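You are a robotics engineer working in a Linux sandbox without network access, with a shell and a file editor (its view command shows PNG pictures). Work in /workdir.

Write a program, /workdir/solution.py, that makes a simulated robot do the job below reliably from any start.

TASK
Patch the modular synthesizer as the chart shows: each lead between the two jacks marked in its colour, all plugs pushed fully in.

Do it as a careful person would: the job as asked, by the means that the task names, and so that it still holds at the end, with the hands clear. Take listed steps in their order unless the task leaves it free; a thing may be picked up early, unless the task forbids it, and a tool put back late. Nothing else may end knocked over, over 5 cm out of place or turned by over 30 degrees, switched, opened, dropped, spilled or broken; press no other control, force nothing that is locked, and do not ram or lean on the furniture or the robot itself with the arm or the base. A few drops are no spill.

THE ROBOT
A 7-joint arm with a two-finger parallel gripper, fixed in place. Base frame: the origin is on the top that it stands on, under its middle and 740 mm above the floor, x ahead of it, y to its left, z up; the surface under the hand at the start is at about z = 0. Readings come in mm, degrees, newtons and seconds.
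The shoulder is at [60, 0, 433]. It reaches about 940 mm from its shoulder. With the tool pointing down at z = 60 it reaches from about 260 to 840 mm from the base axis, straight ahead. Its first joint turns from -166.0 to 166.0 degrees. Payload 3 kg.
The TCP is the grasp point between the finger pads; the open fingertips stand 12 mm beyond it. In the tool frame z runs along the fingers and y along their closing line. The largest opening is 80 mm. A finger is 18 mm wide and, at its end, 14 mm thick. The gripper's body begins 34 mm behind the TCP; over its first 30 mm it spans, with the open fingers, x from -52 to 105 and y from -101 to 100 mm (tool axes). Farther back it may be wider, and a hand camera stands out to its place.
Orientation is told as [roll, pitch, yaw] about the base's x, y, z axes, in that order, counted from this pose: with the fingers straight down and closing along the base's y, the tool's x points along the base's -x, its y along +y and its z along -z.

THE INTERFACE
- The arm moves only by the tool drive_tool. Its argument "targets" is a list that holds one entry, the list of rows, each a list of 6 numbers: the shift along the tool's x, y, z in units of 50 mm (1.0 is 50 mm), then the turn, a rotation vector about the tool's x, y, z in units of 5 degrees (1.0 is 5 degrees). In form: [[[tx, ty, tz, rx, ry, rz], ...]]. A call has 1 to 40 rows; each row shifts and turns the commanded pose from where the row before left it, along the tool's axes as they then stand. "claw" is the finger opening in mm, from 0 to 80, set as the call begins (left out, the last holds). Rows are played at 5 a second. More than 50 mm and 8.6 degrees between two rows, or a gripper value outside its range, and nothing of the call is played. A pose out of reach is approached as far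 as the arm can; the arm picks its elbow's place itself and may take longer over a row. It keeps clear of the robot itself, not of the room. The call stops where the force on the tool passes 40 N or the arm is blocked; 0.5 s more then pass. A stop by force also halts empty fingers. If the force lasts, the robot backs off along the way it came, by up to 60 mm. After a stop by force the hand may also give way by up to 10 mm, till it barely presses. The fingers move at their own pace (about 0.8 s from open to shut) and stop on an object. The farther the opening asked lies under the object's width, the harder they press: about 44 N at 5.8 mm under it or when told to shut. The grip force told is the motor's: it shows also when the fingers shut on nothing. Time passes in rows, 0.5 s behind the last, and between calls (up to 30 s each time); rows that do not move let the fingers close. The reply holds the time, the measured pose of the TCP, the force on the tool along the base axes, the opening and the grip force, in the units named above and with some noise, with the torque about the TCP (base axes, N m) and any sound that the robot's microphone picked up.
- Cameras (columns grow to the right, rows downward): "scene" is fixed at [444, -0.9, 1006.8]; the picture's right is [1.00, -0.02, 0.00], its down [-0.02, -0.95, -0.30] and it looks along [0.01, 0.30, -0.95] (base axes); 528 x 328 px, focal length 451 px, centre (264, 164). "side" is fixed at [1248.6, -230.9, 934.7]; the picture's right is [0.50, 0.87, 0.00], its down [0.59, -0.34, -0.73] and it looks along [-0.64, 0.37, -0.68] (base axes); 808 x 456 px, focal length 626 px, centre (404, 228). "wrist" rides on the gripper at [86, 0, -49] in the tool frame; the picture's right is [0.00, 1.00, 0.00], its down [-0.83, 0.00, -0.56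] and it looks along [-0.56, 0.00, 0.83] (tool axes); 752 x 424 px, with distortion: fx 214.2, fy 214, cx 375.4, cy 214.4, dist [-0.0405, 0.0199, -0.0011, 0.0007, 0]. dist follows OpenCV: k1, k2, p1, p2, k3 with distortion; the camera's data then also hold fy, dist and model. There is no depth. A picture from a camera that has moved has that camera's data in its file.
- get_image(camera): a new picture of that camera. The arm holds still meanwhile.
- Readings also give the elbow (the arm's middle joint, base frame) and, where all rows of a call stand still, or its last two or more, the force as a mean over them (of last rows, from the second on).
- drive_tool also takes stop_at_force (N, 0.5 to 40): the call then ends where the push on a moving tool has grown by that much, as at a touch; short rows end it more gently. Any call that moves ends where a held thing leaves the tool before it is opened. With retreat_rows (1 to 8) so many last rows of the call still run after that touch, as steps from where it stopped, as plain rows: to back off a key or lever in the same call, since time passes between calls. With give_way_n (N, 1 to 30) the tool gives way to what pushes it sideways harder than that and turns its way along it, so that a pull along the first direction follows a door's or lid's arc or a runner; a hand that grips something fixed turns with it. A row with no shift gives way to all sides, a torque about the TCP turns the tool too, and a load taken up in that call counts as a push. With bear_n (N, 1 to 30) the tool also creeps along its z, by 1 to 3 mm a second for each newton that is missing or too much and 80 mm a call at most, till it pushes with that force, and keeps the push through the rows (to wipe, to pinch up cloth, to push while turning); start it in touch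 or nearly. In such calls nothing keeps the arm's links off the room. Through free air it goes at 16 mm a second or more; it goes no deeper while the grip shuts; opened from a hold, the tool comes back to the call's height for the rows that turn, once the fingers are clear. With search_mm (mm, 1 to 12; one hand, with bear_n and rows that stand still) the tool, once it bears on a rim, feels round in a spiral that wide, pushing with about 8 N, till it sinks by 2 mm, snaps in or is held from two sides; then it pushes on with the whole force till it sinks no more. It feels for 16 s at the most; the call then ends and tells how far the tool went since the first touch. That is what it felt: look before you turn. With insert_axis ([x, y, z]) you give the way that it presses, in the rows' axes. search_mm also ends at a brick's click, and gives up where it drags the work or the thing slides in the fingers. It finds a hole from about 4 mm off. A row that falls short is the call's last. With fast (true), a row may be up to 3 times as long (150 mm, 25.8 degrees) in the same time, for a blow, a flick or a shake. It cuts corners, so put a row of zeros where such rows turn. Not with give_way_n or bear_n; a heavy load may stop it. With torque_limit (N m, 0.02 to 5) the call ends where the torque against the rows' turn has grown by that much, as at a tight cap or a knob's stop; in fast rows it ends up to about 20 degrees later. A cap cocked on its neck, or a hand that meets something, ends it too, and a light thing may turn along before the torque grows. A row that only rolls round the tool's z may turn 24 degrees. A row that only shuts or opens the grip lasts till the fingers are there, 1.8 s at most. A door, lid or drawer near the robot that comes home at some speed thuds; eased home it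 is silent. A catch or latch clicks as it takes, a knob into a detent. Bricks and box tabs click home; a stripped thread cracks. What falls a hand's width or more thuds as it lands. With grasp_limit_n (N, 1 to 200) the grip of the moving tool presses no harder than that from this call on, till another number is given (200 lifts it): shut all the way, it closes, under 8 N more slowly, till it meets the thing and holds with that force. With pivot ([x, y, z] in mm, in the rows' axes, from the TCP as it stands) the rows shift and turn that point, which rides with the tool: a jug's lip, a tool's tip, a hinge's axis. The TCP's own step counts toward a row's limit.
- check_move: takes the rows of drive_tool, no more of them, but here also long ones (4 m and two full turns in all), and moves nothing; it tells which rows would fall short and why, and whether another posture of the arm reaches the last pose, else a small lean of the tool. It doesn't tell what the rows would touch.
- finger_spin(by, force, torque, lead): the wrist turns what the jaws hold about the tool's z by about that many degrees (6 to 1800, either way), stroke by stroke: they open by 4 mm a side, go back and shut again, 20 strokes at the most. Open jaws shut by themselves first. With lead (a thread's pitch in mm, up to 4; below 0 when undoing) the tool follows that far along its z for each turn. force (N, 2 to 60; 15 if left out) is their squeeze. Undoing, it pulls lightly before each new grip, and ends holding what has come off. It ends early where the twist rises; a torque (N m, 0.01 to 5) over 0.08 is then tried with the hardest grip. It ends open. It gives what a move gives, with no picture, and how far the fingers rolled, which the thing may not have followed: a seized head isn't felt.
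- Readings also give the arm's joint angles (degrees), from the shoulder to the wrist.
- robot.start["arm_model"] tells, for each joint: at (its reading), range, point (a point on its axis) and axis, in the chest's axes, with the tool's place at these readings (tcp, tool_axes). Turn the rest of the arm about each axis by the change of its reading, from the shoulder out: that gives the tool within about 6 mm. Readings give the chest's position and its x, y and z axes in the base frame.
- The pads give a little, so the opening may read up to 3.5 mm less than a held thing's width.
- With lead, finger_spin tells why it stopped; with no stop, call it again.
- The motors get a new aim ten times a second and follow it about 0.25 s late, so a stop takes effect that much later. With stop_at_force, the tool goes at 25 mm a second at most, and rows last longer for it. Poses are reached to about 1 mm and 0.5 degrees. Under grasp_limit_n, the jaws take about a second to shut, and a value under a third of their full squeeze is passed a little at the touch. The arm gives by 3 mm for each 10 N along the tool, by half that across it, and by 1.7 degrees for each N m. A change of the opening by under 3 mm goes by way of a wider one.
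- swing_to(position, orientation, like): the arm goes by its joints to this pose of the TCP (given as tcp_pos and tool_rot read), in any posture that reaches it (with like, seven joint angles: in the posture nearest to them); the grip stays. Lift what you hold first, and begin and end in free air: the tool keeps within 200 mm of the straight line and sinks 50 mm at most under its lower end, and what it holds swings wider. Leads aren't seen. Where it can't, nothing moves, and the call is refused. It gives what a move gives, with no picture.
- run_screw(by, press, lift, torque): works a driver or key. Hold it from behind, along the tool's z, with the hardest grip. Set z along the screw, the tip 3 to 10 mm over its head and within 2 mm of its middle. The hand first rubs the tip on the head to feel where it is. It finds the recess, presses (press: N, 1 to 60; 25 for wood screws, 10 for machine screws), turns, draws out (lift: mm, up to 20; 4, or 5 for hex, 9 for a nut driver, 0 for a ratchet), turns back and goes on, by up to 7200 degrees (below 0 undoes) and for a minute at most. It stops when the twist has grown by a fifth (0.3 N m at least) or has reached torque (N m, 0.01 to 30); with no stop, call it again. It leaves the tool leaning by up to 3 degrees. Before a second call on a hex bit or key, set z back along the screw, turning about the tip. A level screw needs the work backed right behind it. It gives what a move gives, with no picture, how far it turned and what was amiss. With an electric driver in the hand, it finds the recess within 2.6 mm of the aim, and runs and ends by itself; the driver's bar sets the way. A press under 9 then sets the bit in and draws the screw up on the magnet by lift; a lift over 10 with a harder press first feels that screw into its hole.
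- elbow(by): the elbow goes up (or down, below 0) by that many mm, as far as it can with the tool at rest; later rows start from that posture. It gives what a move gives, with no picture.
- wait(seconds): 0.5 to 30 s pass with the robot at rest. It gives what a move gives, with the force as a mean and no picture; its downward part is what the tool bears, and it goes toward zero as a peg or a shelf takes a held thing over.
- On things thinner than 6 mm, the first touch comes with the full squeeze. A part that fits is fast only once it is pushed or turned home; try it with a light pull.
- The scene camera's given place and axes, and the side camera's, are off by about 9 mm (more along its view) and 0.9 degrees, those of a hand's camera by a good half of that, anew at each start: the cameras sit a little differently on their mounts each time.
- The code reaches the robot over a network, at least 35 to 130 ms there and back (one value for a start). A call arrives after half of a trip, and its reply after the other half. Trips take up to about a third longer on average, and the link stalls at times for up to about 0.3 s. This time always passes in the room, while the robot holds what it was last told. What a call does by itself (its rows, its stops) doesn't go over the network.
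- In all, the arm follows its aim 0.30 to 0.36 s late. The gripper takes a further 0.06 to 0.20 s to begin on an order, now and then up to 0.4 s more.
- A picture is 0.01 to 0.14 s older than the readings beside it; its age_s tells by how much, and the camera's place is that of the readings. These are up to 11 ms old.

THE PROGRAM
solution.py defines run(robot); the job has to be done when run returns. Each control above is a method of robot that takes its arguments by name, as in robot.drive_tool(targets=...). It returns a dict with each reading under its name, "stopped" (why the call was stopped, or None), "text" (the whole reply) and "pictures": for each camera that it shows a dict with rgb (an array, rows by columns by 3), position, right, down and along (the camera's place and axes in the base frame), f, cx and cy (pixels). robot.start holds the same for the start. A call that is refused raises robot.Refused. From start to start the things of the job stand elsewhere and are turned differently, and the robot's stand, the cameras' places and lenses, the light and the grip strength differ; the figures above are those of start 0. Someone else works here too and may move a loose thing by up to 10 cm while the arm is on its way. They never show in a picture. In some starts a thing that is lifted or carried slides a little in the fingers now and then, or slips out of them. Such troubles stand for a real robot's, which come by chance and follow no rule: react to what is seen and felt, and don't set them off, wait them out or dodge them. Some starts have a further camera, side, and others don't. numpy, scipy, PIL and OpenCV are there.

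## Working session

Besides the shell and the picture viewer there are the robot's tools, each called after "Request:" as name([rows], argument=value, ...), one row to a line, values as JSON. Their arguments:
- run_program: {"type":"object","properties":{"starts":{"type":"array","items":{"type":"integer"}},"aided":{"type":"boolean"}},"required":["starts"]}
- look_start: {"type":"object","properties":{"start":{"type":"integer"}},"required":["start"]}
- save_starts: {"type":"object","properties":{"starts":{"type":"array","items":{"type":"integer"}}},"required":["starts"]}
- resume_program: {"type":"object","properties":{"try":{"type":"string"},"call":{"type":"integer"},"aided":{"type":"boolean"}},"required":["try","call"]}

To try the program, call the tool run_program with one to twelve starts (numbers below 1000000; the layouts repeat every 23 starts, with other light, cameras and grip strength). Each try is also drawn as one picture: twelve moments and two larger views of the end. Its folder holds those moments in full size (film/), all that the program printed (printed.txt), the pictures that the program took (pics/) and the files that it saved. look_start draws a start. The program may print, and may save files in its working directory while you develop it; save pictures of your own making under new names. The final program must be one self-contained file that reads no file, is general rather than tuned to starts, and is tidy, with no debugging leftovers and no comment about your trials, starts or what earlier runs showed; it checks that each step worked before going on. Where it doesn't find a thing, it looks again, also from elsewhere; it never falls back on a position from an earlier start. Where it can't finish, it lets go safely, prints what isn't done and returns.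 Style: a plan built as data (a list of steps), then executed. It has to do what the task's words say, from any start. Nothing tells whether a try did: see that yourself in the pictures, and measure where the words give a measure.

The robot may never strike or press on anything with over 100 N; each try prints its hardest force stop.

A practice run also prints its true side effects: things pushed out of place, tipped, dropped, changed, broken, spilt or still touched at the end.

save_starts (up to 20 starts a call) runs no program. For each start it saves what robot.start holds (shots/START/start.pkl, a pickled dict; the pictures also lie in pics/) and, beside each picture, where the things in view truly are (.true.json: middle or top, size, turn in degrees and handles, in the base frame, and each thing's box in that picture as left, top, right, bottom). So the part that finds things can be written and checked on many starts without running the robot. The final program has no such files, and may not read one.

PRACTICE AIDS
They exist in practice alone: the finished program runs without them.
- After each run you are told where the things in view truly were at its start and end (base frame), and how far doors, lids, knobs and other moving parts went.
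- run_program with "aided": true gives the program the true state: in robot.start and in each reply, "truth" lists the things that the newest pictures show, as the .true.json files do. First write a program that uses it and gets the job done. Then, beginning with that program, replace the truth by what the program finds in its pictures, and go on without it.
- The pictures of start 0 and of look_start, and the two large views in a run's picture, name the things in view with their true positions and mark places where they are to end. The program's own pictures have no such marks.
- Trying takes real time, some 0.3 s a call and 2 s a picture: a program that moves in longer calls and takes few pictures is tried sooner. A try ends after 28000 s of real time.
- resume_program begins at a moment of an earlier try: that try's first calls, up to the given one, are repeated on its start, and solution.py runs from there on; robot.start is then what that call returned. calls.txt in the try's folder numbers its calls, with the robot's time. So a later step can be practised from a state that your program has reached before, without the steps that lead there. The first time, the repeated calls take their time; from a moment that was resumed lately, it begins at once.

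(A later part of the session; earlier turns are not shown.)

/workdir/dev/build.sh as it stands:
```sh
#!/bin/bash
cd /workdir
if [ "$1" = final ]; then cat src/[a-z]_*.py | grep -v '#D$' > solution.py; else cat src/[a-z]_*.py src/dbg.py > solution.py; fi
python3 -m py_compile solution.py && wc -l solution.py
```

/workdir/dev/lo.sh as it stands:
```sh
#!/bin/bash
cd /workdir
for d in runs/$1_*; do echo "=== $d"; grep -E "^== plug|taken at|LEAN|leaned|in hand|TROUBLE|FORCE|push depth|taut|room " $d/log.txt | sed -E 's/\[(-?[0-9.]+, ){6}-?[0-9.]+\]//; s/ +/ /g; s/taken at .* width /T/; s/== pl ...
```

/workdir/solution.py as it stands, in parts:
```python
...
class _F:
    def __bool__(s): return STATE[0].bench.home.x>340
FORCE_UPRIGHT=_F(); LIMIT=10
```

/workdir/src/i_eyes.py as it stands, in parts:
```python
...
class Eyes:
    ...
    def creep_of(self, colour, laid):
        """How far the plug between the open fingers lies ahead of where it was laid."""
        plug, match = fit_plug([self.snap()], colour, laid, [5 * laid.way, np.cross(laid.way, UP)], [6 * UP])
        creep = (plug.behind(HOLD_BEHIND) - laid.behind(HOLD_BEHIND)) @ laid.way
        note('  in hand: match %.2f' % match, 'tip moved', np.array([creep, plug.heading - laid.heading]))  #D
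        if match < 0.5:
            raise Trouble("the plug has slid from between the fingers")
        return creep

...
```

Request:
run_program(starts=[316,13,14,17], aided=true)

```text
start 316: the program crashed; ended at 275 s after 145 calls; force stops 0; side effects: none; picture: runs/058_start316/film.png
truly, at the start (base frame, mm): yellow patch lead middle [249.0, 179.0, 12.0]; yellow plug middle [154.0, 112.0, 5.0], turned 156.0 degrees; yellow plug middle [189.0, 95.0, 5.0], turned 156.0 degrees; blue patch lead middle [545.0, 223.0, 2.0]; blue plug middle [507.0, 112.0, 5.0], turned 171.0 degrees; blue plug middle [546.0, 106.0, 5.0], turned 171.0 degrees; red patch lead middle [72.0, 393.0, 2.0]; red plug middle [-14.0, 314.0, 5.0], turned 143.0 degrees; red plug middle [17.0, 289.0, 5.0], turned 143.0 degrees; green patch lead middle [407.0, 233.0, 2.0]; green plug middle [381.0, 119.0, 5.0], turned 178.0 degrees; green plug middle [422.0, 117.0, 5.0], turned 177.0 degrees; patch chart middle [411.0, 550.0, 133.0], turned 8.0 degrees; modular synthesizer middle [297.0, 299.0, 34.0], turned 15.0 degrees; brown block middle [760.0, 392.0, 60.0], turned 4.0 degrees; teal block middle [760.0, 302.0, 45.0], turned -1.0 degrees
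truly, at the end (base frame, mm): yellow patch lead middle [404.0, -1.0, 5.0]; yellow plug middle [496.0, 31.0, 5.0], turned 70.0 degrees; yellow plug middle [523.0, 9.0, 5.0], turned 85.0 degrees; blue patch lead middle [545.0, 223.0, 2.0]; blue plug middle [507.0, 112.0, 5.0], turned 171.0 degrees; blue plug middle [546.0, 106.0, 5.0], turned 171.0 degrees; red patch lead middle [72.0, 393.0, 2.0]; red plug middle [-14.0, 314.0, 5.0], turned 143.0 degrees; red plug middle [17.0, 289.0, 5.0], turned 143.0 degrees; green patch lead middle [517.0, 85.0, 24.0]; green plug middle [368.0, 134.0, 5.0], turned 44.0 degrees; green plug middle [630.0, 128.0, 5.0], turned 169.0 degrees; orange block middle [760.0, 212.0, 30.0], turned 5.0 degrees; teal block middle [760.0, 302.0, 45.0], turned -1.0 degrees; modular synthesizer middle [293.0, 279.0, 34.0], turned 6.0 degrees; cream block middle [840.0, 202.0, 15.0], turned -5.0 degrees
Traceback (most recent call last):
  File "solution.py", line 2302, in run
    try: _run(Counting(robot))
         ~~~~^^^^^^^^^^^^^^^^^
  File "solution.py", line 2254, in run
    execute(plan)
    ~~~~~~~^^^^^^
  File "solution.py", line 2234, in execute
    plan = (step.action(*step.arguments) or []) + plan
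            ~~~~~~~~~~~^^^^^^^^^^^^^^^^^
  File "solution.py", line 2122, in plug
    self.persist(colour, attempt, 9)
    ~~~~~~~~~~~~^^^^^^^^^^^^^^^^^^^^
  File "solution.py", line 1940, in persist
    if attempt(self.find_plugs(colour)):
       ~~~~~~~^^^^^^^^^^^^^^^^^^^^^^^^^
  File "solution.py", line 2106, in attempt
    grasp = None if missed or self.is_caught(colour) else self.plugging_grasp(colour, in_turn)
                                                          ~~~~~~~~~~~~~~~~~~~^^^^^^^^^^^^^^^^^
  File "solution.py", line 2078, in plugging_grasp
    if FORCE_UPRIGHT and bench.anchor(colour) is not None: choices = [(0, 18, -12)]  #D
       ^^^^^^^^^^^^^
TypeError: __bool__ should return bool, returned numpy.bool

start 13: the program crashed; ended at 187 s after 99 calls; force stops 0; side effects: none; picture: runs/058_start13/film.png
truly, at the start (base frame, mm): yellow patch lead middle [376.0, -51.0, 2.0]; yellow plug middle [264.0, -84.0, 5.0], turned 116.0 degrees; yellow plug middle [281.0, -120.0, 5.0], turned 116.0 degrees; blue patch lead middle [672.0, -330.0, 2.0]; blue plug middle [567.0, -384.0, 5.0], turned 153.0 degrees; blue plug middle [603.0, -402.0, 5.0], turned 153.0 degrees; red patch lead middle [338.0, 37.0, 2.0]; red plug middle [221.0, 30.0, 5.0], turned 103.0 degrees; red plug middle [230.0, -9.0, 5.0], turned 103.0 degrees; green patch lead middle [760.0, -189.0, 2.0]; green plug middle [669.0, -263.0, 5.0], turned 139.0 degrees; green plug middle [699.0, -289.0, 5.0], turned 139.0 degrees; patch chart middle [676.0, 110.0, 133.0], turned -43.0 degrees; modular synthesizer middle [535.0, -106.0, 34.0], turned -64.0 degrees
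truly, at the end (base frame, mm): yellow patch lead middle [386.0, -322.0, 22.0]; yellow plug middle [501.0, -429.0, 5.0], turned -3.0 degrees; yellow plug middle [215.0, -239.0, 5.0], turned 77.0 degrees; blue patch lead middle [672.0, -330.0, 2.0]; blue plug middle [567.0, -384.0, 5.0], turned 153.0 degrees; blue plug middle [603.0, -402.0, 5.0], turned 153.0 degrees; red patch lead middle [338.0, 39.0, 2.0]; red plug middle [221.0, 30.0, 5.0], turned 103.0 degrees; red plug middle [231.0, -8.0, 5.0], turned 104.0 degrees; green patch lead middle [760.0, -189.0, 2.0]; green plug middle [669.0, -263.0, 5.0], turned 139.0 degrees; green plug middle [699.0, -289.0, 5.0], turned 139.0 degrees; modular synthesizer middle [527.0, -117.0, 34.0], turned -58.0 degrees
Traceback (most recent call last):
  File "solution.py", line 2302, in run
    try: _run(Counting(robot))
         ~~~~^^^^^^^^^^^^^^^^^
  File "solution.py", line 2254, in run
    execute(plan)
    ~~~~~~~^^^^^^
  File "solution.py", line 2234, in execute
    plan = (step.action(*step.arguments) or []) + plan
            ~~~~~~~~~~~^^^^^^^^^^^^^^^^^
  File "solution.py", line 2122, in plug
    self.persist(colour, attempt, 9)
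    ~~~~~~~~~~~~^^^^^^^^^^^^^^^^^^^^
  File "solution.py", line 1940, in persist
    if attempt(self.find_plugs(colour)):
       ~~~~~~~^^^^^^^^^^^^^^^^^^^^^^^^^
  File "solution.py", line 2106, in attempt
    grasp = None if missed or self.is_caught(colour) else self.plugging_grasp(colour, in_turn)
                                                          ~~~~~~~~~~~~~~~~~~~^^^^^^^^^^^^^^^^^
  File "solution.py", line 2078, in plugging_grasp
    if FORCE_UPRIGHT and bench.anchor(colour) is not None: choices = [(0, 18, -12)]  #D
       ^^^^^^^^^^^^^
TypeError: __bool__ should return bool, returned numpy.bool

start 14: the program crashed; ended at 55 s after 42 calls; force stops 0; side effects: none; picture: runs/058_start14/film.png
truly, at the start (base frame, mm): yellow patch lead middle [186.0, 184.0, 2.0]; yellow plug middle [220.0, 72.0, 5.0], turned -153.0 degrees; yellow plug middle [256.0, 90.0, 5.0], turned -153.0 degrees; blue patch lead middle [699.0, 432.0, 2.0]; blue plug middle [668.0, 319.0, 5.0], turned 174.0 degrees; blue plug middle [707.0, 315.0, 5.0], turned 174.0 degrees; red patch lead middle [121.0, 439.0, 2.0]; red plug middle [38.0, 356.0, 5.0], turned 145.0 degrees; red plug middle [71.0, 333.0, 5.0], turned 145.0 degrees; green patch lead middle [615.0, 272.0, 2.0]; green plug middle [547.0, 181.0, 5.0], turned 146.0 degrees; green plug middle [580.0, 158.0, 5.0], turned 146.0 degrees; modular synthesizer middle [390.0, 312.0, 34.0], turned -6.0 degrees
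truly, at the end (base frame, mm): yellow patch lead middle [186.0, 184.0, 2.0]; yellow plug middle [220.0, 72.0, 5.0], turned -153.0 degrees; yellow plug middle [256.0, 90.0, 5.0], turned -153.0 degrees; blue patch lead middle [699.0, 432.0, 2.0]; blue plug middle [668.0, 319.0, 5.0], turned 174.0 degrees; blue plug middle [707.0, 315.0, 5.0], turned 174.0 degrees; red patch lead middle [121.0, 439.0, 2.0]; red plug middle [38.0, 356.0, 5.0], turned 145.0 degrees; red plug middle [71.0, 333.0, 5.0], turned 145.0 degrees; green patch lead middle [615.0, 272.0, 2.0]; green plug middle [547.0, 181.0, 5.0], turned 146.0 degrees; green plug middle [580.0, 158.0, 5.0], turned 146.0 degrees; modular synthesizer middle [390.0, 312.0, 34.0], turned -6.0 degrees; patch chart middle [449.0, 593.0, 133.0], turned 2.0 degrees
Traceback (most recent call last):
  File "solution.py", line 2302, in run
    try: _run(Counting(robot))
         ~~~~^^^^^^^^^^^^^^^^^
  File "solution.py", line 2254, in run
    execute(plan)
    ~~~~~~~^^^^^^
  File "solution.py", line 2234, in execute
    plan = (step.action(*step.arguments) or []) + plan
            ~~~~~~~~~~~^^^^^^^^^^^^^^^^^
  File "solution.py", line 2122, in plug
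    self.persist(colour, attempt, 9)
    ~~~~~~~~~~~~^^^^^^^^^^^^^^^^^^^^
  File "solution.py", line 1940, in persist
    if attempt(self.find_plugs(colour)):
       ~~~~~~~^^^^^^^^^^^^^^^^^^^^^^^^^
  File "solution.py", line 2106, in attempt
    grasp = None if missed or self.is_caught(colour) else self.plugging_grasp(colour, in_turn)
                                                          ~~~~~~~~~~~~~~~~~~~^^^^^^^^^^^^^^^^^
  File "solution.py", line 2078, in plugging_grasp
    if FORCE_UPRIGHT and bench.anchor(colour) is not None: choices = [(0, 18, -12)]  #D
       ^^^^^^^^^^^^^
TypeError: __bool__ should return bool, returned numpy.bool

start 17: the program crashed; ended at 275 s after 143 calls; force stops 0; side effects: none; picture: runs/058_start17/film.png
truly, at the start (base frame, mm): yellow patch lead middle [249.0, 179.0, 12.0]; yellow plug middle [154.0, 112.0, 5.0], turned 156.0 degrees; yellow plug middle [189.0, 95.0, 5.0], turned 156.0 degrees; blue patch lead middle [545.0, 223.0, 2.0]; blue plug middle [507.0, 112.0, 5.0], turned 171.0 degrees; blue plug middle [546.0, 106.0, 5.0], turned 171.0 degrees; red patch lead middle [72.0, 393.0, 2.0]; red plug middle [-14.0, 314.0, 5.0], turned 143.0 degrees; red plug middle [17.0, 289.0, 5.0], turned 143.0 degrees; green patch lead middle [407.0, 233.0, 2.0]; green plug middle [381.0, 119.0, 5.0], turned 178.0 degrees; green plug middle [422.0, 117.0, 5.0], turned 177.0 degrees; modular synthesizer middle [297.0, 299.0, 34.0], turned 15.0 degrees; patch chart middle [411.0, 550.0, 133.0], turned 8.0 degrees
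truly, at the end (base frame, mm): yellow patch lead middle [440.0, 139.0, 10.0]; yellow plug middle [550.0, 168.0, 8.0], turned 79.0 degrees; yellow plug middle [533.0, 188.0, 6.0], turned 95.0 degrees; blue patch lead middle [544.0, 223.0, 2.0]; blue plug middle [507.0, 111.0, 5.0], turned 172.0 degrees; blue plug middle [546.0, 106.0, 5.0], turned 171.0 degrees; red patch lead middle [72.0, 393.0, 2.0]; red plug middle [-14.0, 314.0, 5.0], turned 143.0 degrees; red plug middle [17.0, 289.0, 5.0], turned 143.0 degrees; green patch lead middle [524.0, 16.0, 20.0]; green plug middle [339.0, 14.0, 6.0], turned 82.0 degrees; green plug middle [680.0, 41.0, 5.0], turned 147.0 degrees; orange block middle [760.0, 212.0, 30.0], turned 5.0 degrees; teal block middle [760.0, 302.0, 45.0], turned -1.0 degrees; cream block middle [840.0, 202.0, 15.0], turned -5.0 degrees; modular synthesizer middle [296.0, 290.0, 34.0], turned 11.0 degrees
Traceback (most recent call last):
  File "solution.py", line 2302, in run
    try: _run(Counting(robot))
         ~~~~^^^^^^^^^^^^^^^^^
  File "solution.py", line 2254, in run
    execute(plan)
    ~~~~~~~^^^^^^
  File "solution.py", line 2234, in execute
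    plan = (step.action(*step.arguments) or []) + plan
            ~~~~~~~~~~~^^^^^^^^^^^^^^^^^
  File "solution.py", line 2122, in plug
    self.persist(colour, attempt, 9)
    ~~~~~~~~~~~~^^^^^^^^^^^^^^^^^^^^
  File "solution.py", line 1940, in persist
    if attempt(self.find_plugs(colour)):
       ~~~~~~~^^^^^^^^^^^^^^^^^^^^^^^^^
  File "solution.py", line 2106, in attempt
    grasp = None if missed or self.is_caught(colour) else self.plugging_grasp(colour, in_turn)
                                                          ~~~~~~~~~~~~~~~~~~~^^^^^^^^^^^^^^^^^
  File "solution.py", line 2078, in plugging_grasp
    if FORCE_UPRIGHT and bench.anchor(colour) is not None: choices = [(0, 18, -12)]  #D
       ^^^^^^^^^^^^^
TypeError: __bool__ should return bool, returned numpy.bool
```

```bash
cd /workdir && sed -i 's/return STATE\[0\].bench.home.x>340/return bool(STATE[0].bench.home.x>340)/' solution.py && tail -3 solution.py
```

```text
class _F:
    def __bool__(s): return bool(STATE[0].bench.home.x>340)
FORCE_UPRIGHT=_F(); LIMIT=10
```

Request:
run_program(starts=[316,13,14,17], aided=true)

```text
start 316: the program ran to its end; ended at 1175 s after 720 calls; force stops 0; side effects: none; picture: runs/059_start316/film.png
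truly, at the start (base frame, mm): yellow patch lead middle [249.0, 179.0, 12.0]; yellow plug middle [154.0, 112.0, 5.0], turned 156.0 degrees; yellow plug middle [189.0, 95.0, 5.0], turned 156.0 degrees; blue patch lead middle [545.0, 223.0, 2.0]; blue plug middle [507.0, 112.0, 5.0], turned 171.0 degrees; blue plug middle [546.0, 106.0, 5.0], turned 171.0 degrees; red patch lead middle [72.0, 393.0, 2.0]; red plug middle [-14.0, 314.0, 5.0], turned 143.0 degrees; red plug middle [17.0, 289.0, 5.0], turned 143.0 degrees; green patch lead middle [407.0, 233.0, 2.0]; green plug middle [381.0, 119.0, 5.0], turned 178.0 degrees; green plug middle [422.0, 117.0, 5.0], turned 177.0 degrees; patch chart middle [411.0, 550.0, 133.0], turned 8.0 degrees; modular synthesizer middle [297.0, 299.0, 34.0], turned 15.0 degrees; brown block middle [760.0, 392.0, 60.0], turned 4.0 degrees; teal block middle [760.0, 302.0, 45.0], turned -1.0 degrees
truly, at the end (base frame, mm): yellow patch lead middle [243.0, 291.0, 89.0]; yellow plug middle [184.0, 222.0, 63.0], turned -85.0 degrees; yellow plug middle [253.0, 235.0, 63.0], turned 146.0 degrees; blue patch lead middle [267.0, 210.0, 61.0]; blue plug middle [218.0, 229.0, 63.0], turned -146.0 degrees; blue plug middle [321.0, 248.0, 63.0], turned -7.0 degrees; red patch lead middle [304.0, 268.0, 89.0]; red plug middle [287.0, 242.0, 63.0], turned -161.0 degrees; red plug middle [390.0, 261.0, 63.0], turned 25.0 degrees; green patch lead middle [388.0, 302.0, 100.0]; green plug middle [425.0, 268.0, 63.0], turned 72.0 degrees; green plug middle [356.0, 255.0, 63.0], turned -2.0 degrees; orange block middle [760.0, 212.0, 30.0], turned 5.0 degrees
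Setback with the yellow lead: something is in the way before the jack.
All leads are patched.

start 13: the program ran to its end; ended at 1071 s after 622 calls; force stops 0; side effects: none; picture: runs/059_start13/film.png
truly, at the start (base frame, mm): yellow patch lead middle [376.0, -51.0, 2.0]; yellow plug middle [264.0, -84.0, 5.0], turned 116.0 degrees; yellow plug middle [281.0, -120.0, 5.0], turned 116.0 degrees; blue patch lead middle [672.0, -330.0, 2.0]; blue plug middle [567.0, -384.0, 5.0], turned 153.0 degrees; blue plug middle [603.0, -402.0, 5.0], turned 153.0 degrees; red patch lead middle [338.0, 37.0, 2.0]; red plug middle [221.0, 30.0, 5.0], turned 103.0 degrees; red plug middle [230.0, -9.0, 5.0], turned 103.0 degrees; green patch lead middle [760.0, -189.0, 2.0]; green plug middle [669.0, -263.0, 5.0], turned 139.0 degrees; green plug middle [699.0, -289.0, 5.0], turned 139.0 degrees; patch chart middle [676.0, 110.0, 133.0], turned -43.0 degrees; modular synthesizer middle [535.0, -106.0, 34.0], turned -64.0 degrees
truly, at the end (base frame, mm): yellow patch lead middle [509.0, -59.0, 86.0]; yellow plug middle [474.0, -76.0, 63.0], turned 13.0 degrees; yellow plug middle [445.0, -12.0, 63.0], turned 144.0 degrees; blue patch lead middle [552.0, -94.0, 100.0]; blue plug middle [459.0, -44.0, 63.0], turned 134.0 degrees; blue plug middle [503.0, -140.0, 63.0], turned 97.0 degrees; red patch lead middle [523.0, -142.0, 85.0]; red plug middle [488.0, -108.0, 63.0], turned 126.0 degrees; red plug middle [532.0, -203.0, 63.0], turned 177.0 degrees; green patch lead middle [493.0, -161.0, 81.0]; green plug middle [517.0, -171.0, 63.0], turned 122.0 degrees; green plug middle [546.0, -235.0, 63.0], turned -145.0 degrees; modular synthesizer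 middle [537.0, -105.0, 34.0], turned -65.0 degrees
Setback with the red lead: the plug is no longer where it was.
All leads are patched.

start 14: the program ran to its end; ended at 1029 s after 632 calls; force stops 0; side effects: none; picture: runs/059_start14/film.png
truly, at the start (base frame, mm): yellow patch lead middle [186.0, 184.0, 2.0]; yellow plug middle [220.0, 72.0, 5.0], turned -153.0 degrees; yellow plug middle [256.0, 90.0, 5.0], turned -153.0 degrees; blue patch lead middle [699.0, 432.0, 2.0]; blue plug middle [668.0, 319.0, 5.0], turned 174.0 degrees; blue plug middle [707.0, 315.0, 5.0], turned 174.0 degrees; red patch lead middle [121.0, 439.0, 2.0]; red plug middle [38.0, 356.0, 5.0], turned 145.0 degrees; red plug middle [71.0, 333.0, 5.0], turned 145.0 degrees; green patch lead middle [615.0, 272.0, 2.0]; green plug middle [547.0, 181.0, 5.0], turned 146.0 degrees; green plug middle [580.0, 158.0, 5.0], turned 146.0 degrees; modular synthesizer middle [390.0, 312.0, 34.0], turned -6.0 degrees
truly, at the end (base frame, mm): yellow patch lead middle [329.0, 266.0, 77.0]; yellow plug middle [333.0, 271.0, 63.0], turned 10.0 degrees; yellow plug middle [263.0, 278.0, 63.0], turned -159.0 degrees; blue patch lead middle [366.0, 307.0, 93.0]; blue plug middle [298.0, 275.0, 63.0], turned -164.0 degrees; blue plug middle [403.0, 264.0, 63.0], turned -86.0 degrees; red patch lead middle [439.0, 272.0, 83.0]; red plug middle [368.0, 268.0, 63.0], turned 176.0 degrees; red plug middle [472.0, 258.0, 63.0], turned -141.0 degrees; green patch lead middle [488.0, 321.0, 86.0]; green plug middle [507.0, 254.0, 63.0], turned -13.0 degrees; green plug middle [437.0, 261.0, 63.0], turned 158.0 degrees
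Setback with the blue lead: the plug cannot be picked up as it lies.
Setback with the yellow lead: the plug cannot be picked up as it lies.
Setback with the yellow lead: the arm fell short of a pose.
All leads are patched.

start 17: the program ran to its end; ended at 1309 s after 721 calls; force stops 1, the hardest at 40 N; side effects: none; picture: runs/059_start17/film.png
truly, at the start (base frame, mm): yellow patch lead middle [249.0, 179.0, 12.0]; yellow plug middle [154.0, 112.0, 5.0], turned 156.0 degrees; yellow plug middle [189.0, 95.0, 5.0], turned 156.0 degrees; blue patch lead middle [545.0, 223.0, 2.0]; blue plug middle [507.0, 112.0, 5.0], turned 171.0 degrees; blue plug middle [546.0, 106.0, 5.0], turned 171.0 degrees; red patch lead middle [72.0, 393.0, 2.0]; red plug middle [-14.0, 314.0, 5.0], turned 143.0 degrees; red plug middle [17.0, 289.0, 5.0], turned 143.0 degrees; green patch lead middle [407.0, 233.0, 2.0]; green plug middle [381.0, 119.0, 5.0], turned 178.0 degrees; green plug middle [422.0, 117.0, 5.0], turned 177.0 degrees; modular synthesizer middle [297.0, 299.0, 34.0], turned 15.0 degrees; patch chart middle [411.0, 550.0, 133.0], turned 8.0 degrees
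truly, at the end (base frame, mm): yellow patch lead middle [203.0, 231.0, 89.0]; yellow plug middle [178.0, 223.0, 63.0], turned 71.0 degrees; yellow plug middle [248.0, 233.0, 63.0], turned -174.0 degrees; blue patch lead middle [257.0, 302.0, 82.0]; blue plug middle [317.0, 244.0, 63.0], turned 23.0 degrees; blue plug middle [213.0, 228.0, 63.0], turned -140.0 degrees; red patch lead middle [345.0, 234.0, 79.0]; red plug middle [282.0, 239.0, 63.0], turned 179.0 degrees; red plug middle [386.0, 254.0, 63.0], turned -107.0 degrees; green patch lead middle [384.0, 315.0, 99.0]; green plug middle [421.0, 259.0, 63.0], turned 99.0 degrees; green plug middle [351.0, 249.0, 63.0], turned 44.0 degrees; orange block middle [760.0, 212.0, 30.0], turned 5.0 degrees
Setback with the yellow lead: the arm fell short of a pose.
All leads are patched.
```

```bash
cd /workdir; dev/lo.sh 059; for r in 316 14 17; do grep -B6 -E "TROUBLE (something is in|the arm fell)" runs/059_start$r/log.txt | cut -c1-170; echo; done
```

```text
=== runs/059_start13
 T5.7
yellow 1 T8.5 M0.93 0.2 P16.4 room 4.6
blue 2 T8.5 M0.86 -0.2 P18.0 room 1.3 P19.3 room 5.7
blue 5 T8.2 LO L2.5 M0.96 -5.1 T8.2 M0.93 -0.8 P15.3 room 4.1 P15.5 room 6.7
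yellow 3 T8.7 LO L2.2 M0.83 -19.8 T8.6 M0.97 -8.1 P13.1 room -0.9 P15.2 room 6.7
red 4 T8.3 M0.89 -0. P15.8 room 3.8 P15.7 room 7.1
red 7 !plug is no lon c401 T8.9 T8.5 LO L2.1 M0.96 0.7 T8.2 M0.92 -1.3 P14.9 room 4.1 P15.0 room 7.0
green 6 T8.3 T8.6 M0.91 -0.2 P15.1 room 4.0 P15.5 room 6.6
green 8 T8.2 LO L3.2 M0.96 2.1 T8.9 M0.91 0.6 P16.0 room 4.9

=== runs/059_start14

yellow 1 T8.4 T8.4 M0.94 -0.1 P14.5 room 4.5
blue 2 !plug cannot be c124 T8.2 T8.5 M0.93 0.4 P11.7 room 8.5 T8.8 M0.91 -1.3 P13.6 room 5.4
blue 5 T8.5 LO L1.9 M0.96 2.7 T8.9 M0.90 3.2 P17.8 room 5.8
yellow 3 !plug cannot be c300 T8.8 !arm fell short c326 T8.4 LO L2.9 M0.96 -7.7 T8.3 M0.97 -0.3 P14.8 room 5.1
green 6 T8.1 M0.96 5. P14.9 room 9.5
green 8 T8.3 LO L2.8 M0.95 -14.3 T8.7 M0.94 0.6 P15.4 room 5.6
red 4 T8.0 M0.94 0.2 P14.9 room 4.9
red 7 T8.9 LO L2.7 M0.89 -19.9 T8.6 M0.93 -7.9 P11.9 room 0.3 P14.4 room 7.5

=== runs/059_start17
 T5.0 T2.2
green 6 T8.7 M0.91 -2.5 P14.7 room 3.4 P14.6 room 7.4
green 8 T8.1 M0.87 3.7 P14.2 room 8.5
yellow 1 T8.4 T8.4 !arm fell short c297 T8.6 M0.96 -0.6 P15.7 room 3.8 P15.8 room 6.9
blue 2 T8.1 M0.93 0.1 P15.1 room 5.9
blue 5 T8.5 FORCE STOP 479 40N {'stop_at_force': 2.5} T8.7 M0.89 -0.2 P14.4 room 5.8
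yellow 3 T8.4 LO L2.4 M0.97 -2.9 T8.2 M0.94 -0.8 P14.7 room 4.9
red 4 T8.3 M0.92 0.1 P15.1 room 5.1
red 7 T8.5 T7.7 M0.94 0.6 P9.7 room 11.5 T8.3 M0.94 -4.3 P13.9 room 2.3 P14.4 room 7.6

=== runs/059_start316
 T6.0 T2.6
green 6 T8.4 M0.93 1.2 P14.9 room 5.1
green 8 T8.6 T8.5 M0.78 -0.6 P15.8 room 3.9 P16.0 room 6.9
yellow 1 T8.7 M0.93 2.7 P15.2 room 8.4
blue 2 T8.3 M0.87 -1.5 P16.2 room 2.2 P16.5 room 6.7
blue 5 T8.8 T8.2 M0.92 -0.2 P16.1 room 5.1
yellow 3 T8.4 taut 127.92739562028439 [-0.2 1.3 0.1] T8.4 M0.93 0.5 TROUBLE something is in the way before the jack t=900 call=532 T8.5 M0.93 0.7 P16.8 room 5.3
red 4 T8.2 M0.92 0.1 P17.0 room 3.0 P19.1 room 4.8
red 7 T7.8 M0.94 -1.9 P16.7 room 2.1 P18.0 room 5.7

   -> [37.9, 9.0, 13.6, 162.9, 48.3, 4.9, -97.1] None 889.7
   -> [24.1, 9.2, 16.0, 162.5, -15.9, 9.1, -44.7] None 892.0
  side 0 clear 4.6 bend -16
  local [-1.3  0.2 -1.3] 0.69
  in hand: match 0.93 tip moved [0.5 0.8] 8.4
    [held] est-true [ 0.1 -1.4 -0.2] tilt est 0.5 true 1
  TROUBLE something is in the way before the jack [-56.5, 68.3, 33.2, 150.3, -128.1, -5.0, -5.6] t=900 call=532

    [close] est-true [-0.4 -0.4 -0.6] tilt est 76.9 true 54
  TROUBLE the plug cannot be picked up as it lies [14.3, 27.5, 30.3, 150.5, 87.9, -2.8, -152.2] t=494 call=300
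yellow open [2] [([-80, -134, 11], 12, 0)] t=508 call=312 map08
  grasp yellow plug [ -83. -120.   11.] turn 0 tilt 0 litter 6
  taken at [-0.5  0.1  0.1] z 12.4 width 8.8
  spot [ -56. -359.] 12 0 320 cost 16
  TROUBLE the arm fell short of a pose [69.7, 61.0, -52.6, 165.5, -50.1, -29.0, -19.7] t=542 call=326

  taken at [ 0.1 -0.4 -0.8] z 15.3 width 8.4
  spot [ -58. -315.] 36 -45 285 cost 34
  untwist [552.7  62.7 578.3] [-92.9, 33.2, 118.6, 108.4, -28.8, 89.2, -178.0] 556.5
   -> [-83.1, 30.5, 108.8, 101.8, -28.8, 89.2, -179.7] None 557.7
   -> [-14.3, 1.0, 21.8, 95.6, -0.5, 83.4, -201.4] None 561.5
   -> [-39.7, 12.2, 53.3, 86.8, -9.9, 86.1, -195.3] None 563.4
  TROUBLE the arm fell short of a pose [-40.2, -85.8, 80.7, 161.8, 79.7, 89.0, -120.6] t=574 call=297
```

```bash
cd /workdir && sed -i 's/\[5 \* laid.way, np.cross/[7 * laid.way, np.cross/' src/i_eyes.py && dev/build.sh final && awk 'length>120' solution.py; grep -nE 'note\(|TRUTH|#D|pickle|SHARE|FORCE|trace\b|open\(' solution.py; python3 -m pyflakes solution.py 2>/dev/null; python3 -c "import solution"; cp solution.py old/final13.py; rm -rf old/src13; cp -r src old/src13
```

```text
2195 solution.py
1115:    def is_open(self, grasp, litter=6, further=()):
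1137:                if self.is_open(grasp):
1149:                if self.is_open(grasp, litter):
1601:            if hand.is_open(start, 35, [start.pose.shifted(distance * way) for distance in (25, 50, 75, 100)]):
1622:        if hand.is_open(start, np.inf, poses) and hand.can_reach(0, *start.approach, *poses, last, height=150):
```

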